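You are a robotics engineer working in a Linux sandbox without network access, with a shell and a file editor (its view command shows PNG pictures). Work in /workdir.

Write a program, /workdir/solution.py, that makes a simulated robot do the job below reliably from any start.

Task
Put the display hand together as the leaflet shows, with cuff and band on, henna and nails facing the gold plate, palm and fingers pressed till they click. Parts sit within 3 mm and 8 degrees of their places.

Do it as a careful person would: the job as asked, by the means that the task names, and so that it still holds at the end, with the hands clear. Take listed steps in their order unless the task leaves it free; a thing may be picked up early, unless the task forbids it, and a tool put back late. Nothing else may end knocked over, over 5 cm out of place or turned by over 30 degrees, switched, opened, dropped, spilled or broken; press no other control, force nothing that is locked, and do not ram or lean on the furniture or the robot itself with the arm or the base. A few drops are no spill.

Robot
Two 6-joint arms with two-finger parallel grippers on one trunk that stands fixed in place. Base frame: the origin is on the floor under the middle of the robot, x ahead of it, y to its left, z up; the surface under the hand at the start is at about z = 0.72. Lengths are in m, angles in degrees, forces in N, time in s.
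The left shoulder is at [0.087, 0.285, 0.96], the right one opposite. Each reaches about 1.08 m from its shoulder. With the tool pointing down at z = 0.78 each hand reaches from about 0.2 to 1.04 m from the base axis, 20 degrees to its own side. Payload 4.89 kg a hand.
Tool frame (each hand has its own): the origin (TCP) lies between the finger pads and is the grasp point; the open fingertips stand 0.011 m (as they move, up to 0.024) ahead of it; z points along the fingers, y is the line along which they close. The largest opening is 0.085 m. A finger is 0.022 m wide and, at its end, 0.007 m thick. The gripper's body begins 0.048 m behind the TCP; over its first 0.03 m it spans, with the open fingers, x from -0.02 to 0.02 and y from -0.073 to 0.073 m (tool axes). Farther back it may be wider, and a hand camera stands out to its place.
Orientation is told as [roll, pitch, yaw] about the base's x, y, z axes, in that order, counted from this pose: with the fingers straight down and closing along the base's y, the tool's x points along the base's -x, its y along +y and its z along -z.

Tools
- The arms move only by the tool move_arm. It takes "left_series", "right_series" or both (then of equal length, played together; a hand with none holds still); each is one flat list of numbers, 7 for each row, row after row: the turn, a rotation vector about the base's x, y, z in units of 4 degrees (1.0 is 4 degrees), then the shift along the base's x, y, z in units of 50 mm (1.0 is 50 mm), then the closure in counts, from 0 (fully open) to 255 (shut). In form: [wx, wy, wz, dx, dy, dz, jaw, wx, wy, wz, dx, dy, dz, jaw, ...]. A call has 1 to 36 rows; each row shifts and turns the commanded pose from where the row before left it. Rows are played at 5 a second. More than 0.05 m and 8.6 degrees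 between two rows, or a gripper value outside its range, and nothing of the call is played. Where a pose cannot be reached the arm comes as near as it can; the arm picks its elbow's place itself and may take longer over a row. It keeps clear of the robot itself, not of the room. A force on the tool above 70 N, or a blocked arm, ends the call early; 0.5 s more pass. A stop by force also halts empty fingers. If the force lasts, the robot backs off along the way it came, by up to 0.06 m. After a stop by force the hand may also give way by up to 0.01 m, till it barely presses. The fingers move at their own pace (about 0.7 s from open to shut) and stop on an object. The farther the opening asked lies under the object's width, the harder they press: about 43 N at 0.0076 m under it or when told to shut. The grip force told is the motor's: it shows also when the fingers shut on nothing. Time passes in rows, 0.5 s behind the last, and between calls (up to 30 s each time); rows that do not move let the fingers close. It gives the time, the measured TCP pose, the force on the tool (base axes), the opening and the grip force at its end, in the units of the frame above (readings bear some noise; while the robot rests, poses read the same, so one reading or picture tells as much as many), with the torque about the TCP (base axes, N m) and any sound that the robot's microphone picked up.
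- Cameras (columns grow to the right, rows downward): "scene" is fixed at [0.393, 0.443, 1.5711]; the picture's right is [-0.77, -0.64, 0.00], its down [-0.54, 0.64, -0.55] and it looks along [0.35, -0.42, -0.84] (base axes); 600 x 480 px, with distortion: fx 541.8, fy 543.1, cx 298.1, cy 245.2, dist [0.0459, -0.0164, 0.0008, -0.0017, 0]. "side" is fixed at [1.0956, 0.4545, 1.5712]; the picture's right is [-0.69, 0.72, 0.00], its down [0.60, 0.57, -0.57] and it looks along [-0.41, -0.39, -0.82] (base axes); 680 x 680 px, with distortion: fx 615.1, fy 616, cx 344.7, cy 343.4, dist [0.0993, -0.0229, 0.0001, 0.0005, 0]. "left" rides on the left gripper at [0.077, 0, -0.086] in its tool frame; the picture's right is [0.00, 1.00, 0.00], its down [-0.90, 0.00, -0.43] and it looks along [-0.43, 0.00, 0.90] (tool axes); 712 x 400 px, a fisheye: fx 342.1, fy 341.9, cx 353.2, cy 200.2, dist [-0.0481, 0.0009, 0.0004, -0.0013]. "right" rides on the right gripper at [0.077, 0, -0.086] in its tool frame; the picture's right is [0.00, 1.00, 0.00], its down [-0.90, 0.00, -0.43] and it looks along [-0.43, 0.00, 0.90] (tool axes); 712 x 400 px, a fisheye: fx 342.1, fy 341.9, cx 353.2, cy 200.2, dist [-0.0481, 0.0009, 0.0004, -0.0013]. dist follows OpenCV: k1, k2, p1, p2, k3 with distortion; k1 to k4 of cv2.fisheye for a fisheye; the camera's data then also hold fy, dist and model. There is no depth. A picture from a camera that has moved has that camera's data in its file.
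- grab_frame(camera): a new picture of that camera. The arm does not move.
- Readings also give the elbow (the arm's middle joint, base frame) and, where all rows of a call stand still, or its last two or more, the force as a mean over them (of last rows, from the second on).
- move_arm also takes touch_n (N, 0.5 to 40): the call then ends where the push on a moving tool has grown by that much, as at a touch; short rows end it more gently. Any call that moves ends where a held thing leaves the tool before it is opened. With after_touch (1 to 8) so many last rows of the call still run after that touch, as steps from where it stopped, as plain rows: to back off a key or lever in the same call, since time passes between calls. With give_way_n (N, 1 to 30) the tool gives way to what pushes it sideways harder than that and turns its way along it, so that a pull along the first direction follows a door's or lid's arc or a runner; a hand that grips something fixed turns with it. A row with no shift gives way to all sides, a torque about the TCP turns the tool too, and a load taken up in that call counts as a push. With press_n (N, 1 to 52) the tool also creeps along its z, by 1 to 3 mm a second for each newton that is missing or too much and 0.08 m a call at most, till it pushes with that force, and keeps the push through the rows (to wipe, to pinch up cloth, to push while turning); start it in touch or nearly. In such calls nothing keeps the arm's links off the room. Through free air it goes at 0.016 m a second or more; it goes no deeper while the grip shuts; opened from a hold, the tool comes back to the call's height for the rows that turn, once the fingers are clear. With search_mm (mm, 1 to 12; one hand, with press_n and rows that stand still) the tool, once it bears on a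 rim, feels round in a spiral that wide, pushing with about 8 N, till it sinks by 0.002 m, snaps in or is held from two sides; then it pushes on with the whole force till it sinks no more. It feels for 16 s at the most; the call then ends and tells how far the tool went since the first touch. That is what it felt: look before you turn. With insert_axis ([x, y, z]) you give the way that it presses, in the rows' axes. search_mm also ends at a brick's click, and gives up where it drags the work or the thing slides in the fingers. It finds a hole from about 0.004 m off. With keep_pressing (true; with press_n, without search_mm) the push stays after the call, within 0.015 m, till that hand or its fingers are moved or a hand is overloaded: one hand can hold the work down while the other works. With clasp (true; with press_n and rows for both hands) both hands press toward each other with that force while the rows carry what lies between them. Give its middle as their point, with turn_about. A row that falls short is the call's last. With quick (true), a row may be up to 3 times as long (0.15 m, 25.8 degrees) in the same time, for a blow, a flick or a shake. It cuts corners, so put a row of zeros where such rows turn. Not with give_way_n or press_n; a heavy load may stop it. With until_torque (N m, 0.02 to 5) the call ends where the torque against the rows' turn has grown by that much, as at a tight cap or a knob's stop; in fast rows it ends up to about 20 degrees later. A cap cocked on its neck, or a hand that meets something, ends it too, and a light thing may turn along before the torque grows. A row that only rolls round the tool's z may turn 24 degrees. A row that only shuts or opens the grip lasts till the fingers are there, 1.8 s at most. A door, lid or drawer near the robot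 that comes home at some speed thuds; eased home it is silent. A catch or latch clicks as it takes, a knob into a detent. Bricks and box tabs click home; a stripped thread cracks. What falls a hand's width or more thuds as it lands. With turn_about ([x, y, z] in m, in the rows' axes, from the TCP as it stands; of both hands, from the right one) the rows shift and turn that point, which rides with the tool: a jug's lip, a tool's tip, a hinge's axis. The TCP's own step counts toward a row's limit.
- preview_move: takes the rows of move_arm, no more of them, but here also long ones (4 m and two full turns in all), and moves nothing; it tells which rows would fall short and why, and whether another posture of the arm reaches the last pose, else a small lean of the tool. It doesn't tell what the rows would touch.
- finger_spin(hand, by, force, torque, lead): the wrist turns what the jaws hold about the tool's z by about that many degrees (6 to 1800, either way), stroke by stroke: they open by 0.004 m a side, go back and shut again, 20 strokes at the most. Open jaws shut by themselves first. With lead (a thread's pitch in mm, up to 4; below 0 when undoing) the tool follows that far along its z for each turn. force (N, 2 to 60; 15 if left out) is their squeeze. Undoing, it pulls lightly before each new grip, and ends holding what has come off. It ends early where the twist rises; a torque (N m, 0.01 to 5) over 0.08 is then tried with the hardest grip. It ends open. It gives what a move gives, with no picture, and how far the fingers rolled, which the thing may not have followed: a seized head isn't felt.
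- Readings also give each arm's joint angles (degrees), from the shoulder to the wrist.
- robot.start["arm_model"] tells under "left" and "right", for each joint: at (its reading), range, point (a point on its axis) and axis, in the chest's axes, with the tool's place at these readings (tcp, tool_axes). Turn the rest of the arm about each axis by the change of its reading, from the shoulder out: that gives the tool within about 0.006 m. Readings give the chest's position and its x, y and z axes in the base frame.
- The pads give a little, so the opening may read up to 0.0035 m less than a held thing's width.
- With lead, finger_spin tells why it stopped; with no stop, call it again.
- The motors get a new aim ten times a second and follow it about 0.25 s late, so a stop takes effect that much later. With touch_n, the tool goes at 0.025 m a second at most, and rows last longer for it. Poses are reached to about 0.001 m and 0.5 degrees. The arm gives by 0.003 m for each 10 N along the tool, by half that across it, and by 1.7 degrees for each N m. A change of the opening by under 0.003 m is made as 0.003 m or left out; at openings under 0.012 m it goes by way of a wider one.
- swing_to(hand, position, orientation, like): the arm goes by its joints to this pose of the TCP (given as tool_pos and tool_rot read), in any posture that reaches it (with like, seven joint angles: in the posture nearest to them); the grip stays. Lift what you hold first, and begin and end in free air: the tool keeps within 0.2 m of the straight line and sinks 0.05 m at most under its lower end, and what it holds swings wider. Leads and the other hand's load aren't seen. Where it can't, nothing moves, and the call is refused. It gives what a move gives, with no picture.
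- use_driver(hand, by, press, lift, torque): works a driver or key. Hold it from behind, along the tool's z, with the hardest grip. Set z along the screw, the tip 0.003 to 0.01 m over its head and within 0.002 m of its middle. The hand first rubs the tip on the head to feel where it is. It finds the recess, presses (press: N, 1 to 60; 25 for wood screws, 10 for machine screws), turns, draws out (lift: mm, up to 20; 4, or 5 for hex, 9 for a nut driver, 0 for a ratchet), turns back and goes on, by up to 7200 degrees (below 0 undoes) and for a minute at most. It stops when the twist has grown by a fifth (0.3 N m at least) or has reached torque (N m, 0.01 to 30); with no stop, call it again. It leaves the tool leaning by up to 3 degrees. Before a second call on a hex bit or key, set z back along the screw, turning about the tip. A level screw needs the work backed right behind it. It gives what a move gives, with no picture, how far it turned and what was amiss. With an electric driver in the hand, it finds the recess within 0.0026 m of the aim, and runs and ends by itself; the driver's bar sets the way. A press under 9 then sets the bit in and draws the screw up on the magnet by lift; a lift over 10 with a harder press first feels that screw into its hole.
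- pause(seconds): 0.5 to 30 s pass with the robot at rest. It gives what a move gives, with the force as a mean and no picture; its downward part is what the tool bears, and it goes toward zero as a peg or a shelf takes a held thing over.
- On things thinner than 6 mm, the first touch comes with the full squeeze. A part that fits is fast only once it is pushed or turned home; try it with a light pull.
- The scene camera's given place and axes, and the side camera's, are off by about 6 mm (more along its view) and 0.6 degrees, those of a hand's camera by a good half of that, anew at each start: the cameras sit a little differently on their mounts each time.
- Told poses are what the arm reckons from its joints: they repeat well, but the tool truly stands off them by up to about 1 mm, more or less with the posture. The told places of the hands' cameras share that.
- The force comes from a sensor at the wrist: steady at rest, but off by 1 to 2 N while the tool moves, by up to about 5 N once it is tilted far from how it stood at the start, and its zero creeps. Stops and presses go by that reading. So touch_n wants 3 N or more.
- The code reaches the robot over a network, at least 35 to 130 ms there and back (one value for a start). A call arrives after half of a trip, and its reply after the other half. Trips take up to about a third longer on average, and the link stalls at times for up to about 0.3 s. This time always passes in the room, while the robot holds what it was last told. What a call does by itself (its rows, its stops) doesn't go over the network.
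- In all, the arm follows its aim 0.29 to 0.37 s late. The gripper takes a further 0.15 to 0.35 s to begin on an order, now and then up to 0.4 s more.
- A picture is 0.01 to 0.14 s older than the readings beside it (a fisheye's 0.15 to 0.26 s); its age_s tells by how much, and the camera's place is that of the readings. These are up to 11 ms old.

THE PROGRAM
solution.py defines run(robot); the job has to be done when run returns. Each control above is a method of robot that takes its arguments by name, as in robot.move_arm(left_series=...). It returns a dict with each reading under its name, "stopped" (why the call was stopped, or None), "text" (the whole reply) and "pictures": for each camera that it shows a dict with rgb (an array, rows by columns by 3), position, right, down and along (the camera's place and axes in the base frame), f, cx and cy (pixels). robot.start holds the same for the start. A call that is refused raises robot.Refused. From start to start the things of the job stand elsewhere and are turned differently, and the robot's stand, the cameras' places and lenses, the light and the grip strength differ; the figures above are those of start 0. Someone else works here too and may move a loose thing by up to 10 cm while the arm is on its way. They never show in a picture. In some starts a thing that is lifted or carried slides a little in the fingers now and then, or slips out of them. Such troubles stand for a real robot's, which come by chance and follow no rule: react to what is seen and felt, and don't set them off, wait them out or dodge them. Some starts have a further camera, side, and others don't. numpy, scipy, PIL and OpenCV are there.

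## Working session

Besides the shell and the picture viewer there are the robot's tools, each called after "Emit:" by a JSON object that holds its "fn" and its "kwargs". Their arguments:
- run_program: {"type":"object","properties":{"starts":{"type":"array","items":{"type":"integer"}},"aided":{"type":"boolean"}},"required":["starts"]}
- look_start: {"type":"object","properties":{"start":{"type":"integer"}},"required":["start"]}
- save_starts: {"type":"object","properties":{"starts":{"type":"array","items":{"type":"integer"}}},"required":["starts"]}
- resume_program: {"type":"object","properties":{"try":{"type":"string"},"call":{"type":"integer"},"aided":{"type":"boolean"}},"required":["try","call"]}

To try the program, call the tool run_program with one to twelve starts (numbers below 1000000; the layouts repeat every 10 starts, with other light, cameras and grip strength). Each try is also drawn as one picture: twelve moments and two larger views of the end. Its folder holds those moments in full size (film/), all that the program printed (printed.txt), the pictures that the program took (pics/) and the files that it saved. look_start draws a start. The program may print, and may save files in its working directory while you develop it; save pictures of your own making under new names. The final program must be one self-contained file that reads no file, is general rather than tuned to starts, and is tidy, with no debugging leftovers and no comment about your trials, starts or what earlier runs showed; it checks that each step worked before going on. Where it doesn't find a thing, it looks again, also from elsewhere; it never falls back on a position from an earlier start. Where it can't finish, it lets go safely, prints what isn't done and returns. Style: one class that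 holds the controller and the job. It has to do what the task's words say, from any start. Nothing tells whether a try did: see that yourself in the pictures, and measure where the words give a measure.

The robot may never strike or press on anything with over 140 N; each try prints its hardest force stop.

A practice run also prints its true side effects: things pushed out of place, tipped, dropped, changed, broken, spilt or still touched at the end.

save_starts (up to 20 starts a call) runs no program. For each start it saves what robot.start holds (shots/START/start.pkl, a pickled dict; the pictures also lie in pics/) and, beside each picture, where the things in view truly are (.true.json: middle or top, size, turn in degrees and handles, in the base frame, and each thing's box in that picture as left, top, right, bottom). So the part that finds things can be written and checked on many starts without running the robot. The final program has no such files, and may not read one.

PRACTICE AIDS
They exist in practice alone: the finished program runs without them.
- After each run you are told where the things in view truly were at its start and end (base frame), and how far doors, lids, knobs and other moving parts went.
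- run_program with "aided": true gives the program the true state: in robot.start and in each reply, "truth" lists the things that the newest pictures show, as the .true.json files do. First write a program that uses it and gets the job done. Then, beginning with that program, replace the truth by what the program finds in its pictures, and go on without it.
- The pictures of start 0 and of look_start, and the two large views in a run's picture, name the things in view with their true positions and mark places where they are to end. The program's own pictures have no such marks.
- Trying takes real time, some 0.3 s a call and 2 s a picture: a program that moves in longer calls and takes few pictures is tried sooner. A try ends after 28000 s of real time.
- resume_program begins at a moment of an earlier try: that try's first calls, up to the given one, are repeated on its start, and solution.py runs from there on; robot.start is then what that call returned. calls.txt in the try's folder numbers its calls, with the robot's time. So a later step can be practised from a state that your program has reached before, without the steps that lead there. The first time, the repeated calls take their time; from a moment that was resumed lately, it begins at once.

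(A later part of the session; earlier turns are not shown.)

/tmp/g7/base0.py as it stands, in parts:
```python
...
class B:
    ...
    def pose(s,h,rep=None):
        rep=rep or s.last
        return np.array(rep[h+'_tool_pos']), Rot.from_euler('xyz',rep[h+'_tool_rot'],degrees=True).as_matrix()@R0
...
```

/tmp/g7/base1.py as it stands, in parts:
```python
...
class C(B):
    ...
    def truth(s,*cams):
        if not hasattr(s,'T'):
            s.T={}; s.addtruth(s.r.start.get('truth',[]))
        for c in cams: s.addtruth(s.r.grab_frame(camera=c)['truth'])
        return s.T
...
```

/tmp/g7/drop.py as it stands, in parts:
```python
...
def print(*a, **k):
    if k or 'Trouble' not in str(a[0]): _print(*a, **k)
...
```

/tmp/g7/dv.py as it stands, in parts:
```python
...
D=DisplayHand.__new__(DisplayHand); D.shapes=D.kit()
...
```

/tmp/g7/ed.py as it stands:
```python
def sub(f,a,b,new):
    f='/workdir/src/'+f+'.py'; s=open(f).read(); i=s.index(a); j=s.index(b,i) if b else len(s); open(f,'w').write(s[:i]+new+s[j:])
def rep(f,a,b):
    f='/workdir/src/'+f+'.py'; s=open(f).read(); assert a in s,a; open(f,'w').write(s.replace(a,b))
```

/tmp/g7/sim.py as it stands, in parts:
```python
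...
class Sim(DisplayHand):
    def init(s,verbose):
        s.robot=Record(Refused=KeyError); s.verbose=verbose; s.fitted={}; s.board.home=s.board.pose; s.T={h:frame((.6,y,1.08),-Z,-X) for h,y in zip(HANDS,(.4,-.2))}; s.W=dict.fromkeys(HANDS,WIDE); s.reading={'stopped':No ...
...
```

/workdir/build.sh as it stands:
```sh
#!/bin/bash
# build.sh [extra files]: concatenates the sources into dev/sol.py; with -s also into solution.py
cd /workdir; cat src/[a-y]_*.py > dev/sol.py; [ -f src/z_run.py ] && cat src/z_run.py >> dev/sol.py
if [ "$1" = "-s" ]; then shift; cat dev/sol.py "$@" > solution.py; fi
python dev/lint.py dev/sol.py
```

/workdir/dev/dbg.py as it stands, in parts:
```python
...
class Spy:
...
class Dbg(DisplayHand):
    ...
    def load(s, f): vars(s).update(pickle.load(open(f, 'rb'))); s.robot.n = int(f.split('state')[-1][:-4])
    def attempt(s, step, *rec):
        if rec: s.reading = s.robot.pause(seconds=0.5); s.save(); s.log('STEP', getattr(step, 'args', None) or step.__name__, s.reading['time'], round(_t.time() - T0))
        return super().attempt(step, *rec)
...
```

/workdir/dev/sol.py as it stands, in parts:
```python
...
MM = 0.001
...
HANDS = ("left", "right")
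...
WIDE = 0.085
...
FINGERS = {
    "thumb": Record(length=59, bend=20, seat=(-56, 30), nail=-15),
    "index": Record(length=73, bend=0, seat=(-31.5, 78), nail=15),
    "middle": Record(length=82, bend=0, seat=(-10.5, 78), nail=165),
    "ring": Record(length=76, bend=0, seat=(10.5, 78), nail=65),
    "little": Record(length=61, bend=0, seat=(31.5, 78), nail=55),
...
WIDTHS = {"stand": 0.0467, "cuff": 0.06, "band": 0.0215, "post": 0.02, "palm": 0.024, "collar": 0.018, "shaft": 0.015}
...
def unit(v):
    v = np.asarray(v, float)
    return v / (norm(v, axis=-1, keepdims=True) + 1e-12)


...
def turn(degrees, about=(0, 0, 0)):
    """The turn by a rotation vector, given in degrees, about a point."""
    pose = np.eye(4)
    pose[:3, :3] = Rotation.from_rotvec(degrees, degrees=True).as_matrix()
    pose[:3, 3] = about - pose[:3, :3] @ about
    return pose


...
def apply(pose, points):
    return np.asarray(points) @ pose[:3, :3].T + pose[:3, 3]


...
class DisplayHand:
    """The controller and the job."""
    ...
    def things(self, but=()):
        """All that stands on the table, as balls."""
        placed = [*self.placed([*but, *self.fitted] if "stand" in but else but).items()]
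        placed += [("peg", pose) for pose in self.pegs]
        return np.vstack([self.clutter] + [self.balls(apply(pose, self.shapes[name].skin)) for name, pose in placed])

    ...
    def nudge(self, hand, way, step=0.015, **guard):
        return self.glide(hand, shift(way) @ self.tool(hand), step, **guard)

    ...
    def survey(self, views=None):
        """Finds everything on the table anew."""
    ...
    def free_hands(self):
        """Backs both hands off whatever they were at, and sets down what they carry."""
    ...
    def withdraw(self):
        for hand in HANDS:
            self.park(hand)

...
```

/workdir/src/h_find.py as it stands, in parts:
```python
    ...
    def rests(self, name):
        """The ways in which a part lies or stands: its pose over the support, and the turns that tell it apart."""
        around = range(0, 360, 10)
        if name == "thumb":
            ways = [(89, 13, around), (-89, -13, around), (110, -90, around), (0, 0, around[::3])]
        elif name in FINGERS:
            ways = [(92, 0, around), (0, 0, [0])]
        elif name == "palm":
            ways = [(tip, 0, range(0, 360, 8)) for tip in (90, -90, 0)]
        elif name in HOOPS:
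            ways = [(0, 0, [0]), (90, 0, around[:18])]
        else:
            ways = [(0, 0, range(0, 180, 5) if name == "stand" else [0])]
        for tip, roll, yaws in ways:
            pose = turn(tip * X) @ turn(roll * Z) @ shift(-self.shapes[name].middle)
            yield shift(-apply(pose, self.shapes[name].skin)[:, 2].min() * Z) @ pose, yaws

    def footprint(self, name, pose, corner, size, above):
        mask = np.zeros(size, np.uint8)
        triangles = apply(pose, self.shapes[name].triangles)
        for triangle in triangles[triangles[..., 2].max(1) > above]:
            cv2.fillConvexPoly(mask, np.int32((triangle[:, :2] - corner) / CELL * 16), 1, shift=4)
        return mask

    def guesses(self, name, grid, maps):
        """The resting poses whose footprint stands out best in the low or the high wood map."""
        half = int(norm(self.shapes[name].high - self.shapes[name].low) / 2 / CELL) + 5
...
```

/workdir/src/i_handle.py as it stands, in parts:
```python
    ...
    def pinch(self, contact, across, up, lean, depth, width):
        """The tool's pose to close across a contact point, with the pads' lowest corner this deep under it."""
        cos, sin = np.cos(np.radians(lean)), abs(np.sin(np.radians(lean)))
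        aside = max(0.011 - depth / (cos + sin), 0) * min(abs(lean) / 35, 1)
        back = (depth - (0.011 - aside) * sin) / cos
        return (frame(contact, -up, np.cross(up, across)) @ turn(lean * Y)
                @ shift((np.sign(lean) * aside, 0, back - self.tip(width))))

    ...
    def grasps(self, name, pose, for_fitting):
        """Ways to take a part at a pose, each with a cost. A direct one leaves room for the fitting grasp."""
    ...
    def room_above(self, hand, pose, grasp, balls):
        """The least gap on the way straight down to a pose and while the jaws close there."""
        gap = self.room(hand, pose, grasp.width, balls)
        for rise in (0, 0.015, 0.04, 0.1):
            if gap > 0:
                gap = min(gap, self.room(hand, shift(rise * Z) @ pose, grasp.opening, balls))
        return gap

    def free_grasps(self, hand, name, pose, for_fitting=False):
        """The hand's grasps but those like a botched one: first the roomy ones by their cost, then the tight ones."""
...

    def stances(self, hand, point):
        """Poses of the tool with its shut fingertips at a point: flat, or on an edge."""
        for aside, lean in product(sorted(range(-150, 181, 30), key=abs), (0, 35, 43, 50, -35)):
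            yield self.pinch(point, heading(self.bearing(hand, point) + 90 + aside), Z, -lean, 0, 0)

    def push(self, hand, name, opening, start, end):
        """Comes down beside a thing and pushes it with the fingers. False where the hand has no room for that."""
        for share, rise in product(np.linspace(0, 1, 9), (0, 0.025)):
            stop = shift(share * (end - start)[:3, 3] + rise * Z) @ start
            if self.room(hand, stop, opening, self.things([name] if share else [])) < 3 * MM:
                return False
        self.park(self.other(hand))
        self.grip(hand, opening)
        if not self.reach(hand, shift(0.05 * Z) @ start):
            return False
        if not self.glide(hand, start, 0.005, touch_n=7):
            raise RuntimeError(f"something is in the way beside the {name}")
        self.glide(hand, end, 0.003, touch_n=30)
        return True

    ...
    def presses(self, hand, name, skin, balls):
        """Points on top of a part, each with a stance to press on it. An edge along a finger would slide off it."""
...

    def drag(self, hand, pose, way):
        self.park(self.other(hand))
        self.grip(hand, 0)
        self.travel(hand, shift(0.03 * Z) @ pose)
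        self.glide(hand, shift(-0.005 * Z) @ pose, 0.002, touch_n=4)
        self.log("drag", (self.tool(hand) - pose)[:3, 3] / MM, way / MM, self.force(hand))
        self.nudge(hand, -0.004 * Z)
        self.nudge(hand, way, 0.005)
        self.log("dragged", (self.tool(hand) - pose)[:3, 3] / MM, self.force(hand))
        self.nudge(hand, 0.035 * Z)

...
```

```bash
cd /workdir; diff -r w/src_031 src; cat src/c_shapes.py; grep -h "dragged" runs/025_*/log.txt runs/031_*/log.txt | cut -c1-120 | head -30
```

```text
diff -r w/src_031/d_vision.py src/d_vision.py
114c114
<             share = np.average(match.max(1), weights=spans)
---
>             share = match.max(1) @ spans / (spans.sum() + 3)
diff -r w/src_031/h_find.py src/h_find.py
225c225
<         found = sorted((each for each in found if each.share > 0.4 and self.overlap(each.name, each.pose) < 0.3),
---
>         found = sorted((each for each in found if each.share > 0.4 and not self.overlaps(each.name, each.pose)),
230,231c230,231
<             cell = list(self.shapes).index(each.name), np.argmax(norm(middles - middle, axis=1) < 0.012)
<             scores[cell] = best.setdefault(cell, each).score
---
>             cell = list(self.shapes).index(each.name), np.argmax(norm(middles - middle, axis=1) < 0.014)
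>             scores[cell] = best.setdefault(cell, each).score ** 4
249c249
<                 if each.name not in self.poses and self.overlap(each.name, each.pose) < 0.3:
---
>                 if each.name not in self.poses and not self.overlaps(each.name, each.pose):
301,304c301,303
<         found = self.candidates("peg", views, grid, [wood], self.screens())
<         pegs = [each.pose for each in found if each.score > 0.7 and self.overlap("peg", each.pose) < 0.3]
<         unseen = [old for old in self.pegs if all(norm((old - new)[:3, 3]) > 0.01 for new in pegs)]
<         self.pegs = pegs + [peg for peg in unseen if self.overlap("peg", peg) < 0.8]
---
>         pegs = [each.pose for each in self.candidates("peg", views, grid, [wood], self.screens()) if each.score > 0.82]
>         pegs += [old for old in self.pegs if all(norm((old - new)[:3, 3]) > 0.01 for new in pegs)]
>         self.pegs = [peg for peg in pegs if not self.overlaps("peg", peg, 0.5)]
379,380c378,379
<     def overlap(self, name, pose):
<         """The share of a part with this pose that would take up another thing's room; lying on top is all right."""
---
>     def overlaps(self, name, pose, share=0.16):
>         """Whether this share of a part with this pose would be inside or close under other things."""
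383,384c382,383
<         others = others[(others[:, 2] > mine[:, 2].min() + 3 * MM) & (others[:, 2] < mine[:, 2].max() + 0.02)]
<         return np.mean(cKDTree(others[:, :2]).query(mine[:, :2])[0] < 2 * MM)
---
>         column = np.array([2, 2, 15]) * MM
>         return np.mean(cKDTree(others / column).query((mine + 0.018 * Z) / column, p=np.inf)[0] < 1) > share
diff -r w/src_031/i_handle.py src/i_handle.py
257c257,259
<                 pose, _ = self.face_nail(name, pose, views[1:])
---
>                 pose, agreement = self.face_nail(name, pose, views[1:])
>                 if agreement < 0.15:
>                     raise RuntimeError(f"what the left hand holds hasn't the nail of the {name}")
320,321c322,323
<         """Poses of the tool with the lowest edge of its shut fingertips at a point."""
<         for aside, lean in product((0, 60, -60, 120, -120, 180), (0, 35, 43, 50, -35)):
---
>         """Poses of the tool with its shut fingertips at a point: flat, or on an edge."""
>         for aside, lean in product(sorted(range(-150, 181, 30), key=abs), (0, 35, 43, 50, -35)):
352,353c354,355
<     def presses(self, hand, skin, balls):
<         """Points on top of a part, each with a pose in which the shut fingertips can press on it."""
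---
>     def presses(self, hand, name, skin, balls):
>         """Points on top of a part, each with a stance to press on it. An edge along a finger would slide off it."""
356c358
<         top = top[cover > 0.6 * cover.max()]
---
>         top, ridge = top[cover > 0.6 * cover.max()], self.place(name)[:3, 2] * (name in FINGERS)
359c361,362
<                 if all(self.room(hand, shift(rise * Z) @ pose, 0, balls) > 2 * MM for rise in (0.03, 0)):
---
>                 steady = pose[2, 2] < -0.99 or abs(pose[:3, 1] @ ridge) < 0.5
>                 if steady and all(self.room(hand, shift(rise * Z) @ pose, 0, balls) > 2 * MM for rise in (0.03, 0)):
366c369
<         around = balls[(balls[:, 2] > self.level(name, skin).max() + MM) & (balls[:, 2] < skin[:, 2].max() + 0.01)]
---
>         around = balls[(balls[:, 2] > skin[:, 2].min() + MM) & (balls[:, 2] < skin[:, 2].max() + 0.01)]
368c371
<         presses = list(self.presses(hand, skin, balls))
---
>         presses, middle = list(self.presses(hand, name, skin, balls)), skin.mean(0)
370,373c373,378
<         def unease(way):
<             gap, headroom = (tree.query((skin + way)[::4, :2])[0].min() for tree in (low, tall))
<             far = max(self.stretch("left", skin.mean(0) + way) - 0.85, 0)
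<             return far + 0.3 * max(0.03 - gap, 0) + 0.3 * max(0.08 - headroom, 0), gap
---
>         def outcome(way):
>             """How awkwardly the part would lie after this shift, and how much of it would be up against something."""
>             gaps, headroom = (tree.query((skin + way)[::4, :2])[0] for tree in (low, tall))
>             far = max(self.stretch("left", middle + way) - 0.85, 0) + 0.15 * abs(middle[0] + way[0] - BENCH[0])
>             cramped = max(0.03 - gaps.min(), 0) + max(0.08 - headroom.min(), 0)
>             return far + 0.3 * cramped, np.maximum(0.006 - gaps, 0).sum()
375c380
<         before, tightest = unease(np.zeros(3))
---
>         before, crush_before = outcome(np.zeros(3))
377a383
>             ahead = self.board.pose[:3, :3] @ heading(azimuth)
379,380c385,386
<                 after, gap = unease(length * heading(azimuth))
<                 if gap < min(tightest - MM, 0.005):
---
>                 after, crush = outcome(length * ahead)
>                 if crush > 1.4 * crush_before + MM:
383,385c389,390
<                     off_centre = norm((contact - skin.mean(0) - 0.012 * heading(azimuth))[:2])
<                     gain = before - after - length * (0.05 + 300 * off_centre * length)
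<                     ranked.append((gain, pose, length * heading(azimuth)))
---
>                     spin = 300 * norm((contact - middle - 0.012 * ahead)[:2]) * length * (name not in FINGERS)
>                     ranked.append((before - after - length * (0.05 + spin), pose, length * ahead))
    # ---- Shapes: each is a list of solids, and a solid is a stack of rings (mm) with a finish between each two ----

    @staticmethod
    def lathe(profile, finish=WOOD, at=(0, 0, 0), sides=24):
        angles = np.arange(sides) * 2 * np.pi / sides
        rings = [np.column_stack([r * np.cos(angles), r * np.sin(angles), np.full(sides, z)]) for r, z in profile]
        return np.array(rings) + at, finish

    @staticmethod
    def slab(outline, low, high, bevel=0.0, finish=WOOD):
        """A prism over an anticlockwise outline, with its edges rounded by bevel."""
        corners = np.array(outline, float)
        sides = unit(np.roll(corners, -1, 0) - corners)
        inward = sides[:, ::-1] * [-1, 1]
        before = np.roll(inward, 1, 0)
        mitre = (inward + before) / (1 + np.sum(inward * before, 1, keepdims=True))
        steps = [(1, 0), (0.3, 0.3), (0, 1)] if bevel else [(0, 0)]
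        levels = [(corners + a * bevel * mitre, low + b * bevel) for a, b in steps]
        levels += [(corners + a * bevel * mitre, high - b * bevel) for a, b in steps[::-1]]
        middle = np.broadcast_to(corners.mean(0), corners.shape)
        levels = [(middle, low), *levels, (middle, high)]
        return np.array([np.column_stack([ring, np.full(len(ring), z)]) for ring, z in levels]), finish

    @classmethod
    def block(cls, low, high, bevel=0.0, finish=BARE):
        outline = [(low[0], low[1]), (high[0], low[1]), (high[0], high[1]), (low[0], high[1])]
        return cls.slab(outline, low[2], high[2], bevel, finish)

    @staticmethod
    def mesh(solids):
        """Triangles, points on the surface, and points along the edges with the faces on either side."""
        triangles, skin, edges = [], [], []
        for rings, finish in solids:
            here = rings * MM
            ahead = np.roll(here, -1, 1)
            a, b, c, d = here[:-1], ahead[:-1], ahead[1:], here[1:]
            triangles += [np.stack(three, 2).reshape(-1, 3, 3) for three in ((a, b, c), (a, c, d))]
            finish = np.broadcast_to(np.reshape(finish, (-1, 1, 1)), (*a.shape[:2], 1))
            face = np.concatenate([unit(np.cross(c - a, d - b)), finish], 2)
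            edges.append(np.concatenate([a, d, np.roll(face, 1, 1), face], 2).reshape(-1, 14))
            edges.append(np.concatenate([b[1:], a[1:], face[:-1], face[1:]], 2).reshape(-1, 14))
            for p, q, r, s in zip(*(corner.reshape(-1, 3) for corner in (a, b, c, d))):
                u = np.linspace(0, 1, int(max(norm(q - p), norm(r - s)) / (3 * MM)) + 2)[:, None, None]
                v = np.linspace(0, 1, int(max(norm(s - p), norm(r - q)) / (3 * MM)) + 2)[:, None]
                skin.append(((p + u * (q - p)) * (1 - v) + (s + u * (r - s)) * v).reshape(-1, 3))
        triangles, skin, edges = np.vstack(triangles), np.vstack(skin), np.vstack(edges)
        area = norm(np.cross(triangles[:, 1] - triangles[:, 0], triangles[:, 2] - triangles[:, 0]), axis=1)
        counts = np.ceil(norm(edges[:, 3:6] - edges[:, :3], axis=1) / (2 * MM)).astype(int)
        share = np.concatenate([(np.arange(n) + 0.5) / max(n, 1) for n in counts])[:, None]
        edges = np.repeat(edges, counts, 0)
        way = edges[:, 3:6] - edges[:, :3]
        low, high = skin.min(0), skin.max(0)
        return Record(triangles=triangles[area > 1e-10], low=low, high=high, middle=(low + high) / 2,
                      round=np.ptp([*high[:2], *-low[:2]]) < 0.1 * MM,
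                      skin=skin[np.unique(np.round(skin / (3 * MM)), axis=0, return_index=True)[1]],
                      points=edges[:, :3] + share * way, tangents=unit(way),
                      lengths=norm(way, axis=1) / np.repeat(counts, counts),
                      normals=np.stack([edges[:, 6:9], edges[:, 10:13]], 1), finishes=edges[:, [9, 13]])

    def finger_solids(self, finger):
        neck = finger.length - 8.4
        heights = [16 + (finger.length - 16) * share for share in (0, 0.36, 0.396, 0.615, 0.651)]
        shaft = [(np.interp(z, [16, neck], [8.05, 6.9]), z) for z in heights]
        dome = [(6.9 * np.cos(a), neck + 7.6 * np.sin(a)) for a in np.linspace(0, np.pi / 2, 6)]
        rings, _ = self.lathe([(0, 0.4), (9.2, 0.4), (9.2, 16), *shaft, *dome])
        rings[4:] = apply(turn(-finger.bend * Y, 16 * Z), rings[4:])
        return [(rings, [WOOD] * 4 + [MARK, WOOD, MARK] + [WOOD] * 6)]

    def kit(self):
        def pin(radius, x, z):
            profile = [(radius + 0.3, 0.05), (radius, 0.05), (radius, 10.5), (radius - 0.8, 12), (0, 12)]
            return self.lathe(profile, [WOOD, METAL, METAL, METAL], (x, 0, z), 16)

        def hoop(inner, outer, height, sides):
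            mid = (inner + outer) / 2
            profile = [(mid, 0), (outer, 0), (outer, height), (inner, height), (inner, 0), (mid, 0)]
            return [self.lathe(profile, [WOOD, WOOD, LIT, WOOD, WOOD], sides=sides)]

        body, _ = self.slab(PALM_OUTLINE, -12, 12, bevel=2.5)
        body[[0, -1], :, 1] = 24
        solids = {name: self.finger_solids(finger) for name, finger in FINGERS.items()}
        solids["palm"] = [(apply(turn(90 * X), body), WOOD)] + [pin(3, *finger.seat) for finger in FINGERS.values()]
        wrist = self.lathe([(25, 20.05), (24.2, 20.05), (22.5, 65.7), (0, 66)], [MARK, WOOD, LIT], sides=48)
        base = self.block((-59.6, -49.6, 0.5), (59.6, 49.6, 20), 2, WOOD)
        solids["stand"] = [base, wrist, pin(3.5, -11.5, 66), pin(3.5, 11.5, 66)]
        solids["cuff"] = hoop(26.3, 29.9, 15.5, 48)
        solids["band"] = hoop(8.5, 10.7, 8, 24)
        solids["peg"] = [self.lathe([(0, 0), (3, 0), (3, 11), (2, 12), (0, 12)], sides=16)]
        solids["post"] = [self.lathe([(0, -10), (10, -10), (10, 0), (6, 0), (6, 5), (0, 5)])]
        solids["pads"] = [self.block((-11.8, y, -27.9), (10.2, y + 7.5, 9.6)) for y in (-50.05, 42.55)]
        return {name: self.mesh(parts) for name, parts in solids.items()}

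    @staticmethod
    def tip(width):
        """How far the fingertips stand ahead of the TCP at an opening."""
        return np.sqrt(0.057 ** 2 - (width / 2 - 0.0063) ** 2) - 0.033

    def gripper_boxes(self, width):
        """Boxes (low and high corner, tool frame) that hold the gripper; the first two are its pads."""
        gap, tip = width / 2 / MM, self.tip(width) / MM
        jaw = [[(-11, gap, tip - 37.5), (11, gap + 7.5, tip)],
               [(-8, gap + 7, tip - 38), (8, gap + 14, tip - 5)],
               [(-19.5, gap + 1, tip - 58), (19.5, gap + 31, tip - 38)],
               [(-19.5, min(gap, 8), -96), (19.5, 63 + gap / 4, tip - 58)]]
        boxes = [np.sort(np.multiply(box, [1, side, 1]), 0) for box in jaw for side in (1, -1)]
        boxes += [[(-25, -40, -80), (25, 40, -48)], [(-38, -38, -200), (38, 38, -80)],
                  [(-56, -19, -123), (-30, 19, -79)], [(38, -10, -128), (66, 10, -102)],
                  [(62, -20, -119), (101, 20, -87)]]
        return np.array(boxes, float) * MM

321 f34 dragged [-104.94   59.18   -0.92] [ 2.6 -1.3  6.5]
206 f23 dragged [-106.47   59.36   -8.02] [ 1.1  0.7 -1.7]
263 f24 dragged [-91.97  75.27  -1.58] [ 3.6 -2.1  4.3]
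339 f38 dragged [-34.63  -0.38  -0.39] [ 2.8 -0.3  6.3]
397 f39 dragged [-108.42   -0.44   -0.79] [1.1 2.5 6.6]
454 f40 dragged [-103.57   60.74   -0.79] [ 2.4 -0.8  7.3]
202 f23 dragged [-51.4   88.78  -1.64] [ 1.8 -4.7  4.9]
200 f23 dragged [-115.81  -21.47   -0.06] [ 5.2 -0.2  9.9]
258 f24 dragged [-77.32  90.72  -0.63] [ 1.3 -1.4  9.5]
236 f24 dragged [-91.42  75.91  -0.56] [ 0.4 -2.3  7.3]
207 f23 dragged [-112.46   39.3    -1.13] [ 3.2 -1.3  7.5]
332 f31 dragged [-47.46  -7.24   0.77] [4.4 3.2 6.6]
389 f32 dragged [-118.96   -0.81    0.71] [5.  1.4 8.1]
446 f33 dragged [-104.21   60.49   -8.66] [1.3 2.1 0.9]
502 f34 dragged [-103.21   59.14   -0.41] [3.3 0.5 7.4]
323 f34 dragged [-34.46  58.71  -0.93] [-0.2 -3.7  7.3]
380 f35 dragged [ 18.36 102.55  -1.07] [-1.6 -4.6  7.1]
728 f75 dragged [ 7.64 43.25 -3.7 ] [-0.3 -0.6  0.7]
783 f76 dragged [ 7.53 43.89 -6.31] [-0.5 -1.5  0.2]
839 f77 dragged [ 2.56 19.51 -5.4 ] [ 0.3 -1.3  0.5]
894 f78 dragged [ 3.39 20.23 -5.75] [-0.4 -1.7  0.8]
951 f79 dragged [ 3.78 19.28 -5.7 ] [-0.2 -1.4  0.7]
1007 f80 dragged [ 4.68 19.18 -4.46] [-0.6 -2.   0.3]
1063 f81 dragged [ 7.74 18.51 -2.95] [-0.5 -1.9  0.9]
1120 f82 dragged [18.   45.87 -3.94] [-0.3 -2.3  0.8]
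1234 f88 dragged [ 3.61 24.32 -2.52] [-0.7 -1.9  0.4]
1290 f89 dragged [ 6.13  8.   -3.09] [-0.8 -2.3  1.6]
1347 f90 dragged [17.87 46.59 -3.29] [-0.7 -1.9  0.4]
1399 f91 dragged [ 6.87 19.62 -2.79] [-1.5 -0.5  0.6]
1457 f92 dragged [ 0.66 20.   -3.2 ] [-1.3 -1.3  0.5]
```

```bash
cd /workdir; cat dev/g6.py; cat dev/ed.py; cat dev/t6.sh dev/sims.sh dev/g7.sh dev/res.sh; ls runs/033_start77/*.pkl | grep state
```

```text
"""Kinematic check: parts dropped around the stand."""
from sim import *
import signal
def load(k):
    d=pickle.load(open(f'/tmp/rp{k}.pkl','rb')); F=d.fitted; home=d.board.home; d.__class__=Sim; d.shapes=D.shapes; d.init(False); d.fitted=F; d.board.home=home; d.held=dict.fromkeys(HANDS); d.clicked=False; d.tries=0
    for h in HANDS: d.T[h]=MIRROR[h]@frame((0.42,0.5,1.05),-Z,-X)@MIRROR[h]
    d.sync(); return d
def go(d,n):
    t=time.time()
    try: d.take(n); ok='ok'
    except RuntimeError as e: ok='FAIL '+str(e)
    return f"{ok} {time.time()-t:.0f}s {' '.join(d.out)}"
if __name__=='__main__':
  for a in sys.argv[1:]:
    if ':' in a:
        k,n=a.split(':'); d=load(k)
        if n=='middle': d.poses[n]=shift((.497,.24,.74))@turn(171*Z)
        print(a,go(d,n),flush=True); continue
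    rng=np.random.default_rng(int(a)); n=PARTS[rng.integers(1,8)]; d=load('47_56'); d.chance=rng; S=d.poses['stand']
    for m in PARTS[:PARTS.index(n)]:
        d.poses.pop(m,None); d.fitted[m]=inv(S)@d.seat(m)[1]
    if n=='palm': d.fitted.pop('palm'); 
    if n!='thumb': d.poses.pop('thumb',None)
    d.poses.pop(n,None); balls=d.things(); tree=cKDTree(balls[:,:3])
    while True:
        spot=np.array([*(BENCH+rng.normal(size=2)*(.06,.06)*(1.5 if n=='palm' else 1)+(0,-.04)),0]); rest=list(d.rests(n))[rng.integers(0,2) if n in('palm','thumb') else 0][0]
        P=shift(spot+d.level(n,spot)*Z)@turn(rng.uniform(0,360)*Z)@rest; sk=apply(P,d.shapes[n].skin); dist,i=tree.query(sk[sk[:,2]>sk[:,2].min()+.004])
        if np.ptp(d.level(n,sk))==0 and (dist-balls[i,3]).min()>.003 and not d.overlaps(n,P) and sk[:,0].min()>.24 and sk[:,1].max()<.44: break
    d.poses[n]=P; print(a,n,(spot[:2]-BENCH).round(2).tolist(),'base'*int(d.over_base(spot)),go(d,n),flush=True)
def sub(f,a,b,new):
    f='/workdir/src/'+f+'.py'; s=open(f).read(); i=s.index(a); j=s.index(b,i) if b else len(s); open(f,'w').write(s[:i]+new+s[j:])
def rep(f,a,b):
    f='/workdir/src/'+f+'.py'; s=open(f).read(); assert a in s,a; open(f,'w').write(s.replace(a,b))
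#!/bin/bash
cd /workdir; ./build.sh; cd dev; seq 0 9 | OMP_NUM_THREADS=1 OPENBLAS_NUM_THREADS=1 xargs -P2 -n5 python t6.py 2>&1 | sort -n
#!/bin/bash
cd /workdir; ./build.sh; cd dev; echo "$@" | tr ' ' '\n' | OMP_NUM_THREADS=1 OPENBLAS_NUM_THREADS=1 xargs -P2 -n2 python sim.py 2>&1 | sort -n
#!/bin/bash
cd /workdir; ./build.sh; rm -rf /tmp/g7; mkdir /tmp/g7; cp dev/*.py /tmp/g7; cd /tmp/g7; sed -i "s#sys.path.insert(0,'/workdir/dev')##" dv.py; export OMP_NUM_THREADS=1 OPENBLAS_NUM_THREADS=1
python g7.py 0 2 > a.txt 2>&1 & python g7.py 1 2 > b.txt 2>&1; wait; sort -n -k1 -k2 a.txt b.txt > /workdir/w/g7_$1.txt
#!/bin/bash
# res.sh RUN CALL "python statements": builds solution.py for resume_program
cd /workdir; cp runs/$1/state$2.pkl /workdir/w/state$2.pkl
printf 'def run(robot):\n    d=Dbg(Spy(robot)); d.load("/workdir/w/state%s.pkl")\n    %s\n' $2 "$3" > /tmp/x.py
./build.sh -s dev/dbg.py /tmp/x.py
runs/033_start77/state1154.pkl
runs/033_start77/state1225.pkl
runs/033_start77/state1347.pkl
runs/033_start77/state1416.pkl
runs/033_start77/state1417.pkl
runs/033_start77/state1487.pkl
runs/033_start77/state1505.pkl
runs/033_start77/state1551.pkl
runs/033_start77/state710.pkl
```

```bash
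cd /workdir; cp -r src w/src_033; cd dev; python - <<'E'
from ed import *
old=open('/workdir/w/src_031/i_handle.py').read()
def part(a,b): return old[old.index(a):old.index(b)]
sub('i_handle','    def stances(','    def push(',part('    def stances(','    def push('))
sub('i_handle','    def presses(','    def drag(',part('    def presses(','    def drag('))
rep('i_handle',"        self.nudge(hand, way, 0.005)\n","        self.nudge(hand, way, 0.005, touch_n=25)\n")
rep('i_handle',"""        elif name in FINGERS:
            ways = product((8, 3, 13, 30, 40, 50), (1, -1), (0, 15, 30, -10, -25, -40, 45), (0.014, 0.007))
            for place, side, lean, spare in ways:
                width = WIDTHS["collar" if place < 16 else "shaft"]
                bone = pose @ turn(-FINGERS[name].bend * (place > 16) * Y, 0.016 * Z)
                axis, direct = bone[:3, 2], place < 16 and -10 <= lean <= 30
                across = unit(np.cross(Z, axis))
                grasp = self.pinch(apply(bone, place * MM * Z), side * across, np.cross(axis, across), -side * lean,
                                   width / 2 - 0.002, width)
                cost = abs(place - 8) / 6 + abs(lean) / 15 + (spare < 0.01) + 0.5 * (grasp[:3, 0] @ axis > 0)
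                yield Record(pose=grasp, width=width, opening=width + spare, cost=cost, direct=direct)
""","""        elif name in FINGERS:
            yield from self.lying_finger_grasps(name, pose)

    def lying_finger_grasps(self, name, pose):
        \"\"\"Across the collar or the shaft, or from end to end for a finger that lies against something.\"\"\"
        ways = product((8, 3, 13, 30, 40, 50), (1, -1), (0, 15, 30, -10, -25, -40, 45), (0.014, 0.007))
        for place, side, lean, spare in ways:
            width = WIDTHS["collar" if place < 16 else "shaft"]
            bone = pose @ turn(-FINGERS[name].bend * (place > 16) * Y, 0.016 * Z)
            axis, direct = bone[:3, 2], place < 16 and -10 <= lean <= 30
            across = unit(np.cross(Z, axis))
            grasp = self.pinch(apply(bone, place * MM * Z), side * across, np.cross(axis, across), -side * lean,
                               width / 2 - 0.002, width)
            cost = abs(place - 8) / 6 + abs(lean) / 15 + (spare < 0.01) + 0.5 * (grasp[:3, 0] @ axis > 0)
            yield Record(pose=grasp, width=width, opening=width + spare, cost=cost, direct=direct)
        middle = self.shapes[name].middle
        axis, width = pose[:3, :3] @ unit(middle), np.ptp(self.shapes[name].skin @ unit(middle))
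        for side, lean in product((1, -1), (0, 25, -25, 40, -40)):
            grasp = self.pinch(apply(pose, middle), side * axis, Z - axis[2] * axis, lean, 0.005, width)
            yield Record(pose=grasp, width=width, opening=min(width + 0.014, WIDE), cost=7 + abs(lean) / 15, direct=False)
""")
E
cd ..; ./build.sh; cat > dev/g13.py <<'E'
from sim import *
d=DisplayHand.__new__(Sim); vars(d).update(pickle.load(open('/workdir/runs/033_start77/state1551.pkl','rb'))); F=d.fitted; home=d.board.home; d.shapes=D.shapes; d.init(False); d.fitted=F; d.botched=[]
print(d.leaflet[np.argsort(d.leaflet[:,2])][:6]*1000)
for n in ('thumb','little','ring','index'):
    print(n,d.middle(n)*1000)
    for h in HANDS:
        G=list(islice(d.free_grasps(h,n,d.poses[n]),8)); print(' ',h,[(round(g.width*1000),round(g.gap*1000,1),round(np.degrees(np.arccos(-g.pose[2,2]))),round(g.cost,1)) for g in G])
    balls=d.things([n]); print([ (round(d.room_above('left',g.pose,g,balls)*1000,1)) for g in list(d.grasps(n,d.poses[n],False))[-10:]])
E
cd dev; python g13.py; cat ../src/h_find.py | sed -n 60,200p
```

```text
[[1006.44 -144.98  718.      6.  ]
 [ 998.44 -144.96  718.      6.  ]
 [ 990.44 -144.94  718.      6.  ]
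 [ 982.44 -144.92  718.      6.  ]
 [ 974.44 -144.9   718.      6.  ]
 [ 966.44 -144.88  718.      6.  ]]
thumb [ 573.32 -137.48  729.24]
  left []
  right []
[np.float64(-19.5), np.float64(-2.8), np.float64(-30.0), np.float64(-0.5), np.float64(-44.4), np.float64(-2.0), np.float64(-30.0), np.float64(-2.8), np.float64(-44.4), np.float64(-0.5)]
little [ 699.93 -137.21  728.84]
  left []
  right []
[np.float64(-6.4), -1000.0, np.float64(-6.1), -1000.0, np.float64(-3.3), np.float64(-19.1), np.float64(-6.1), -1000.0, np.float64(-3.3), -1000.0]
ring [ 800.51 -135.69  728.76]
  left []
  right []
[np.float64(-20.8), np.float64(-5.9), -1000.0, np.float64(-3.0), -1000.0, np.float64(-6.1), -1000.0, np.float64(-5.9), -1000.0, np.float64(-3.0)]
index [699.18 184.94 728.39]
  left [(72, np.float64(7.1), 25, np.float64(11.9)), (72, np.float64(5.0), 25, np.float64(12.0)), (72, np.float64(5.0), 25, np.float64(12.1)), (72, np.float64(7.1), 25, np.float64(12.2)), (72, np.float64(7.0), 40, np.float64(12.9)), (72, np.float64(7.0), 40, np.float64(13.1)), (72, np.float64(8.0), 40, np.float64(13.2)), (72, np.float64(2.7), 2, np.float64(10.3))]
  right [(72, np.float64(7.1), 25, np.float64(11.8)), (72, np.float64(7.1), 25, np.float64(12.4)), (72, np.float64(8.0), 40, np.float64(12.8)), (72, np.float64(8.0), 40, np.float64(13.4)), (72, np.float64(2.7), 2, np.float64(10.1)), (72, np.float64(2.7), 2, np.float64(10.7)), (15, np.float64(1.1), 28, np.float64(8.7)), (15, np.float64(1.1), 28, np.float64(10.0))]
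[np.float64(2.7), np.float64(7.1), np.float64(5.0), np.float64(-6.9), np.float64(7.0), np.float64(2.7), np.float64(5.0), np.float64(7.1), np.float64(7.0), np.float64(8.0)]
        """How far points lie beside the board; negative over it."""
        return (np.abs(apply(inv(self.board.pose), points)[..., :2]) - self.board.half).max(-1)

    def over_base(self, points):
        if "stand" not in self.poses:
            return np.zeros(np.shape(points)[:-1], bool)
        return (np.abs(apply(inv(self.poses["stand"]), points)[..., :2]) < self.shapes["stand"].high[:2]).all(-1)

    def level(self, name, points):
        """The height of what a part would rest on at these points: table, felt or the stand's base."""
        return self.table + FELT * (self.off_board(points) < 0) + BASE * (name != "stand") * self.over_base(points)

    def rested(self, name, pose):
        """The pose, set upright and raised or lowered onto its support where it is all but so."""
        shape = self.shapes[name]
        levels = self.level(name, apply(pose, shape.skin))
        if np.ptp(levels) > 0:
            return pose
        if pose[2, 2] > 0.997:
            pose = frame(apply(pose, shape.middle), Z, pose[:3, 0]) @ shift(-shape.middle)
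        gap = apply(pose, shape.skin)[:, 2].min() - levels[0]
        if name == "band" and gap > POST / 2:
            gap -= POST
        return shift(-gap * Z) @ pose if abs(gap) < 3 * MM else pose

    def find_leaflet(self, points):
        """The leaning sheet among the points that were seen in two views, as balls."""
        points = points[(np.abs(points - (0.75, 0, self.table + 0.25)) < (0.5, 0.45, 0.17)).all(1)]
        best = points[:0]
        for a, b, c in np.random.default_rng(0).choice(points, (300, 3)) if len(points) else []:
            normal = unit(np.cross(b - a, c - a))
            flat = points[np.abs((points - a) @ normal) < 3 * MM]
            if norm(normal[:2]) > 0.4 and len(flat) > len(best):
                best = flat
        if len(best) < 50:
            raise RuntimeError("the leaflet is not to be seen")
        sheet = best[cKDTree(best).query(best, 6)[0][:, -1] < 0.03]
        normal = np.linalg.svd(sheet - sheet.mean(0), full_matrices=False)[2][2]
        normal *= np.sign(normal[2])
        plane = frame(sheet.mean(0), normal, np.cross(Z, normal))
        spread = apply(inv(plane), sheet)
        foot = (self.table - plane[2, 3]) / plane[2, 1]
        face = self.grid((spread[:, 0].min() - 0.02, foot), spread.max(0)[:2] + (0.02, 0.04), 0.008).reshape(-1, 2)
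        return self.balls(apply(plane, np.column_stack([face, np.full(len(face), -0.004)])), 0.006)

    def map_clutter(self, views):
        """The leaflet, the board's rim and, as low columns, whatever else stands beside the board."""
        grid = self.grid(*WORK_AREA, 0.01)
        colours, weights = self.plan_view(views, grid, 0.045)
        spots = np.dstack([grid, np.full(grid.shape[:2], self.table)])
        self.clutter = self.leaflet
        strange = ((np.average(np.abs(self.warmth(colours)) > 0.3, 0, weights) > 0.6) & (weights.sum(0) > 0.01)
                   & (self.off_board(spots) > 0.01) & (cKDTree(self.things()[:, :2]).query(grid)[0] > 0.02))
        strange = cv2.dilate(cv2.erode(strange.astype(np.uint8), np.ones((5, 5))), np.ones((3, 3))) > 0
        columns = self.balls([spots[strange] + up * Z for up in (0.02, 0.035, 0.05)], 0.008)
        sizes = [[(*self.board.half + out, FELT - 2.5 * MM)] for out in (MM, -RIM / 2)]
        corners = np.array([(1, 1, 1), (-1, 1, 1), (-1, -1, 1), (1, -1, 1)]) * sizes
        rim = self.balls(apply(self.board.pose, np.linspace(corners, np.roll(corners, 1, 1), 120)))
        self.clutter = np.vstack([self.leaflet, columns, rim])

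    def rests(self, name):
        """The ways in which a part lies or stands: its pose over the support, and the turns that tell it apart."""
        around = range(0, 360, 10)
        if name == "thumb":
            ways = [(89, 13, around), (-89, -13, around), (110, -90, around), (0, 0, around[::3])]
        elif name in FINGERS:
            ways = [(92, 0, around), (0, 0, [0])]
        elif name == "palm":
            ways = [(tip, 0, range(0, 360, 8)) for tip in (90, -90, 0)]
        elif name in HOOPS:
            ways = [(0, 0, [0]), (90, 0, around[:18])]
        else:
            ways = [(0, 0, range(0, 180, 5) if name == "stand" else [0])]
        for tip, roll, yaws in ways:
            pose = turn(tip * X) @ turn(roll * Z) @ shift(-self.shapes[name].middle)
            yield shift(-apply(pose, self.shapes[name].skin)[:, 2].min() * Z) @ pose, yaws

    def footprint(self, name, pose, corner, size, above):
        mask = np.zeros(size, np.uint8)
        triangles = apply(pose, self.shapes[name].triangles)
        for triangle in triangles[triangles[..., 2].max(1) > above]:
            cv2.fillConvexPoly(mask, np.int32((triangle[:, :2] - corner) / CELL * 16), 1, shift=4)
        return mask

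    def guesses(self, name, grid, maps):
        """The resting poses whose footprint stands out best in the low or the high wood map."""
        half = int(norm(self.shapes[name].high - self.shapes[name].low) / 2 / CELL) + 5
        for rest, yaws in self.rests(name):
            upright = rest[2, 2] > 0.9 and name in (*FINGERS, "palm")
            mask = self.footprint(name, rest, -half * CELL, (2 * half + 1,) * 2, SLICES[1] - FELT if upright else -1)
            core = mask if name == "cuff" else cv2.erode(mask, cv2.getStructuringElement(cv2.MORPH_CROSS, (3, 3)))
            border = cv2.dilate(mask, cv2.getStructuringElement(cv2.MORPH_ELLIPSE, (7, 7))) - mask
            if name == "band":
                cv2.circle(border, (half, half), 5, 0, -1)
            template = np.float32(core / core.sum() - border / border.sum())
            turns = [cv2.getRotationMatrix2D((half, half), -yaw, 1) for yaw in yaws]
            turned = [cv2.warpAffine(template, matrix, mask.shape) for matrix in turns]
            scores = np.array([cv2.filter2D(maps[int(upright)], -1, kernel) for kernel in turned])
            for _ in range({"stand": 6, "peg": 14}.get(name, 9)):
                k, row, column = np.unravel_index(scores.argmax(), scores.shape)
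                if scores[k, row, column] < 0.12:
                    break
                spot = np.array([*grid[row, column], 0])
                pose = shift(spot + self.level(name, spot) * Z) @ turn(yaws[k] * Z)
                variants = [np.eye(4)]
                at_post = norm((self.poses.get("post", pose) - pose)[:2, 3]) < 0.02
                if name == "band" and rest[2, 2] > 0.9 and at_post:
                    variants.append(shift(POST * Z))
                elif name in FINGERS and not upright:
                    variants.append(turn(180 * Z))
                elif name == "stand":
                    variants.append(turn(90 * Z))
                for variant in variants:
                    yield scores[k, row, column], pose @ variant @ rest
                alike = np.cos(np.radians(np.array(yaws) - yaws[k])) > (0.9 if name == "palm" else -2)
                taken = norm(grid - spot[:2], axis=2) < 0.014
                if name != "palm":
                    taken |= self.footprint(name, pose @ rest, WORK_AREA[0], taken.shape, 0) > 0
                scores[alike[:, None, None] & taken] = 0

    def candidates(self, name, views, grid, maps, screens=()):
        """Fitted poses of a part with their scores; a hoop is less likely to stand on its edge than to lie."""
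        shape = self.shapes[name]
        for contrast, guess in self.guesses(name, grid, maps):
            middle = apply(guess, shape.middle)
            near = [view for view in views if self.framed(view, self.project(view, middle), 15)
                    and not self.hidden(view.pose[:3, 3], middle[None], view.screens)]
            near.sort(key=lambda view: norm(view.pose[:3, 3] - middle))
            slack = (3, 3, 0.1, 0.1, 0.1, 0.1) if name == "peg" else (4, 4, 2, 4, 4, 8)
            if name == "stand":
                screens = [apply(guess @ pose, self.shapes[rider].triangles) for rider, pose in self.fitted.items()]
            reaches = (9, 7, 4, 3) if name in ("stand", "palm") else (7, 4, 3)
            pose, share = self.fit(shape, guess, near[:4], slack, reaches, screens)
            if name in FINGERS and share > 0.35:
                pose, agreement = self.face_nail(name, pose, near[:4])
                share += 0.15 * agreement
            elif name == "band" and self.raised(pose):
                share *= self.gilded(pose, near[:4])
            odds = 0.7 if name in HOOPS and guess[2, 2] < 0.9 else 1
            yield Record(name=name, pose=pose, share=share, score=odds * (share + 0.5 * contrast))
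```

```bash
cd /workdir/dev; python - <<'E'
from ed import *
rep('i_handle',"(0, 25, -25, 40, -40)):","(0, 25, -25, 40, -40, 52, -52)):")
E
cd ..; ./build.sh; cd dev; sed -i 's/\[-10:\]/[-14:]/; s/round(d.room_above(\(.*\))\*1000,1)) for/float(round(d.room_above(\1)*1000,1))) for/; s/round(g.gap\*1000,1)/float(round(g.gap*1000,1))/; s/round(g.cost,1)/float(round(g.cost,1))/' g13.py; python g13.py | tail -16
```

```text
thumb [ 573.32 -137.48  729.24]
  left []
  right []
[-19.5, -2.8, -30.0, -0.5, -44.4, -13.5, -1000.0, -2.0, -30.0, -2.8, -44.4, -0.5, -1000.0, -1000.0]
little [ 699.93 -137.21  728.84]
  left []
  right []
[-6.4, -1000.0, -6.1, -1000.0, -3.3, -1000.0, -1000.0, -19.1, -6.1, -1000.0, -3.3, -1000.0, -18.0, -1000.0]
ring [ 800.51 -135.69  728.76]
  left []
  right []
[-20.8, -5.9, -1000.0, -3.0, -1000.0, -1.0, -1000.0, -6.1, -1000.0, -5.9, -1000.0, -3.0, -1000.0, -1000.0]
index [699.18 184.94 728.39]
  left [(72, 7.1, 25, 11.9), (72, 5.0, 25, 12.0), (72, 5.0, 25, 12.1), (72, 7.1, 25, 12.2), (72, 7.0, 40, 12.9), (72, 7.0, 40, 13.1), (72, 8.0, 40, 13.2), (72, 8.6, 52, 13.7)]
  right [(72, 7.1, 25, 11.8), (72, 7.1, 25, 12.4), (72, 8.0, 40, 12.8), (72, 8.0, 40, 13.4), (72, 2.7, 2, 10.1), (72, 2.7, 2, 10.7), (15, 1.1, 28, 8.7), (15, 1.1, 28, 10.0)]
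[2.7, 7.1, 5.0, -6.9, 7.0, -24.3, -1000.0, 2.7, 5.0, 7.1, 7.0, 8.0, 8.6, -1000.0]
```

```bash
cd /workdir/dev; cat >> g13.py <<'E'
print()
for n in ('thumb','little','ring'):
    pose=d.poses[n]; middle=d.shapes[n].middle; axis,width=pose[:3,:3]@unit(middle),np.ptp(d.shapes[n].skin@unit(middle)); balls=d.things(['thumb','little','ring'])
    for depth in (.005,.0035,.002):
      for h in HANDS:
        out=[]
        for lean in (35,40,43,46,49,52):
            out.append(max(float(round(1000*d.room_above(h,d.pinch(apply(pose,middle),s*axis,Z-axis[2]*axis,l*lean,depth,width),Record(width=width,opening=min(width+.014,WIDE)),balls),1)) for s in (1,-1) for l in (1,-1)))
        print(n,depth,h,out)
E
python g13.py | tail -18
```

```text
thumb 0.005 left [-2.0, -0.5, 0.3, 1.1, -2.0, -13.5]
thumb 0.005 right [-2.0, -0.5, 0.3, 1.1, 1.8, -20.6]
thumb 0.0035 left [-1.0, 0.4, 1.0, 1.8, -2.2, -13.1]
thumb 0.0035 right [-1.0, 0.4, 1.0, 1.8, 2.5, -20.2]
thumb 0.002 left [-0.7, 0.4, 1.2, 2.0, -2.4, -12.6]
thumb 0.002 right [-0.7, 0.4, 1.2, 2.0, 2.9, 3.8]
little 0.005 left [-4.3, -3.3, -3.2, -2.8, -6.1, -18.0]
little 0.005 right [-4.3, -3.3, -3.2, -2.8, -2.1, -14.1]
little 0.0035 left [-4.1, -3.9, -3.3, -2.4, -4.6, -16.6]
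little 0.0035 right [-4.1, -3.9, -3.3, -2.4, -1.4, -0.4]
little 0.002 left [-5.0, -3.6, -2.6, -1.5, -3.2, -15.1]
little 0.002 right [-5.0, -3.6, -2.6, -1.5, -0.4, 0.6]
ring 0.005 left [-4.2, -3.0, -2.9, -2.4, -1.8, -1.0]
ring 0.005 right [-4.2, -3.0, -2.9, -2.4, -1.8, -20.6]
ring 0.0035 left [-3.8, -3.6, -2.9, -2.1, -1.1, -0.2]
ring 0.0035 right [-3.8, -3.6, -2.9, -2.1, -1.1, -20.5]
ring 0.002 left [-4.7, -3.4, -2.3, -1.3, -0.2, 0.9]
ring 0.002 right [-4.7, -3.4, -2.3, -1.3, -1.0, -1.0]
```

```bash
cd /workdir/dev; python - <<'E'
from ed import *
rep('i_handle',"""        for side, lean in product((1, -1), (0, 25, -25, 40, -40, 52, -52)):
            grasp = self.pinch(apply(pose, middle), side * axis, Z - axis[2] * axis, lean, 0.005, width)
            yield Record(pose=grasp, width=width, opening=min(width + 0.014, WIDE), cost=7 + abs(lean) / 15, direct=False)
""","""        for side, lean in product((1, -1), (0, 25, -25, 40, -40, 48, -48, 52, -52)):
            grasp = self.pinch(apply(pose, middle), side * axis, Z - axis[2] * axis, lean, 0.0035, width)
            yield Record(pose=grasp, width=width, opening=min(width + 0.01, WIDE), cost=7 + abs(lean) / 15, direct=False)
""")
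rep('h_find',"np.full(len(face), -0.004)","np.full(len(face), -0.005)")
E
cd ..; ./build.sh; cd dev; sed -i 's/\[-14:\]/[-18:]/' g13.py; python g13.py | sed -n 7,22p; cat > gutter2.py <<'E'
class Gutter(Dbg):
    def report(s, name):
        t = s.robot.truth[name]; print(s.robot.n, name, 'true', t['centre'], t['tilt'], 'found', (s.middle(name).round(3).tolist(), round(np.degrees(np.arccos(min(1, s.poses[name][2, 2]))))) if name in s.poses else None)
    def pick(s, name, g): print(s.robot.n, 'pick', name, g.hand, round(g.width, 4), round(g.gap, 4), round(np.degrees(np.arccos(-g.pose[2, 2])))); return super().pick(name, g)
def run(robot):
    d = Gutter(Spy(robot)); d.load('/workdir/w/state1551.pkl'); rec = (d.free_hands, d.withdraw, d.survey)
    d.leaflet[:, :3] -= MM * np.array([0, np.sin(np.radians(54)), np.cos(np.radians(54))]); d.botched = []
    d.free_hands(); d.withdraw(); d.survey()
    for name in ('thumb', 'index', 'little', 'ring'):
        d.report(name); print(d.attempt(partial(d.carry_near, name), *rec))
    d.survey()
    for name in ('thumb', 'index', 'little', 'ring'): d.report(name)
TRIES = 2
E
cd ..; cp runs/033_start77/state1551.pkl w/; ./build.sh -s dev/dbg.py dev/gutter2.py; sed -n 1550,1558p runs/033_start77/calls.txt; grep "^155[01] " runs/033_start77/log.txt | tail -3
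```

```text
thumb [ 573.32 -137.48  729.24]
  left [(58, 0.4, 41, 12.8), (58, 0.4, 41, 13.3), (58, 0.3, 49, 13.3), (58, 0.3, 49, 13.9)]
  right [(58, 2.2, 49, 14.0), (58, 0.4, 41, 13.4)]
[-19.2, -2.6, -29.2, 0.4, -44.8, 0.3, -26.5, -13.1, -1000.0, -2.0, -29.2, -2.6, -44.8, 0.4, -26.5, 0.3, -1000.0, -1000.0]
little [ 699.93 -137.21  728.84]
  left []
  right []
[-6.4, -1000.0, -4.8, -1000.0, -3.9, -1000.0, -1.7, -1000.0, -16.6, -19.5, -4.8, -1000.0, -3.9, -1000.0, -1.7, -1000.0, -16.6, -1000.0]
ring [ 800.51 -135.69  728.76]
  left []
  right []
[-21.8, -4.7, -1000.0, -3.6, -1000.0, -1.5, -1000.0, -0.2, -1000.0, -6.1, -1000.0, -4.7, -1000.0, -3.6, -1000.0, -1.5, -1000.0, -1000.0]
index [699.18 184.94 728.39]
  left [(72, 7.9, 25, 11.9), (72, 6.3, 25, 12.0), (72, 6.3, 25, 12.1), (72, 7.9, 25, 12.2), (72, 8.0, 40, 12.9), (72, 8.0, 40, 13.1), (72, 9.0, 40, 13.2), (72, 9.2, 48, 13.4)]
  right [(72, 7.9, 25, 11.8), (72, 7.9, 25, 12.4), (72, 9.0, 40, 12.8), (72, 9.0, 40, 13.4), (72, 2.7, 2, 10.1), (72, 2.7, 2, 10.7), (15, 1.1, 28, 8.7), (15, 1.1, 28, 10.0)]
[2.7, 7.9, 6.3, -6.8, 8.0, -19.0, 9.2, -24.2, -1000.0, 2.7, 6.3, 7.9, 8.0, 9.0, 9.2, 8.0, 9.7, -1000.0]
1550 3150.3 s preview_move
1551 3156.2 s move_arm
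1552 3157.2 s pause
1553 3157.3 s grab_frame
1554 3171.5 s pause
1555 3173.1 s preview_move
1556 3180.9 s move_arm
1557 3183.8 s move_arm
1558 3186.3 s move_arm
1550 f94 found band err[0.8 0.6 1.4] yaw 86.2/-95 tilt 88.7/90 0.6201 0.7537
1551 f94 STATE
1551 f94 STEP ('thumb',) 3172 1964
```

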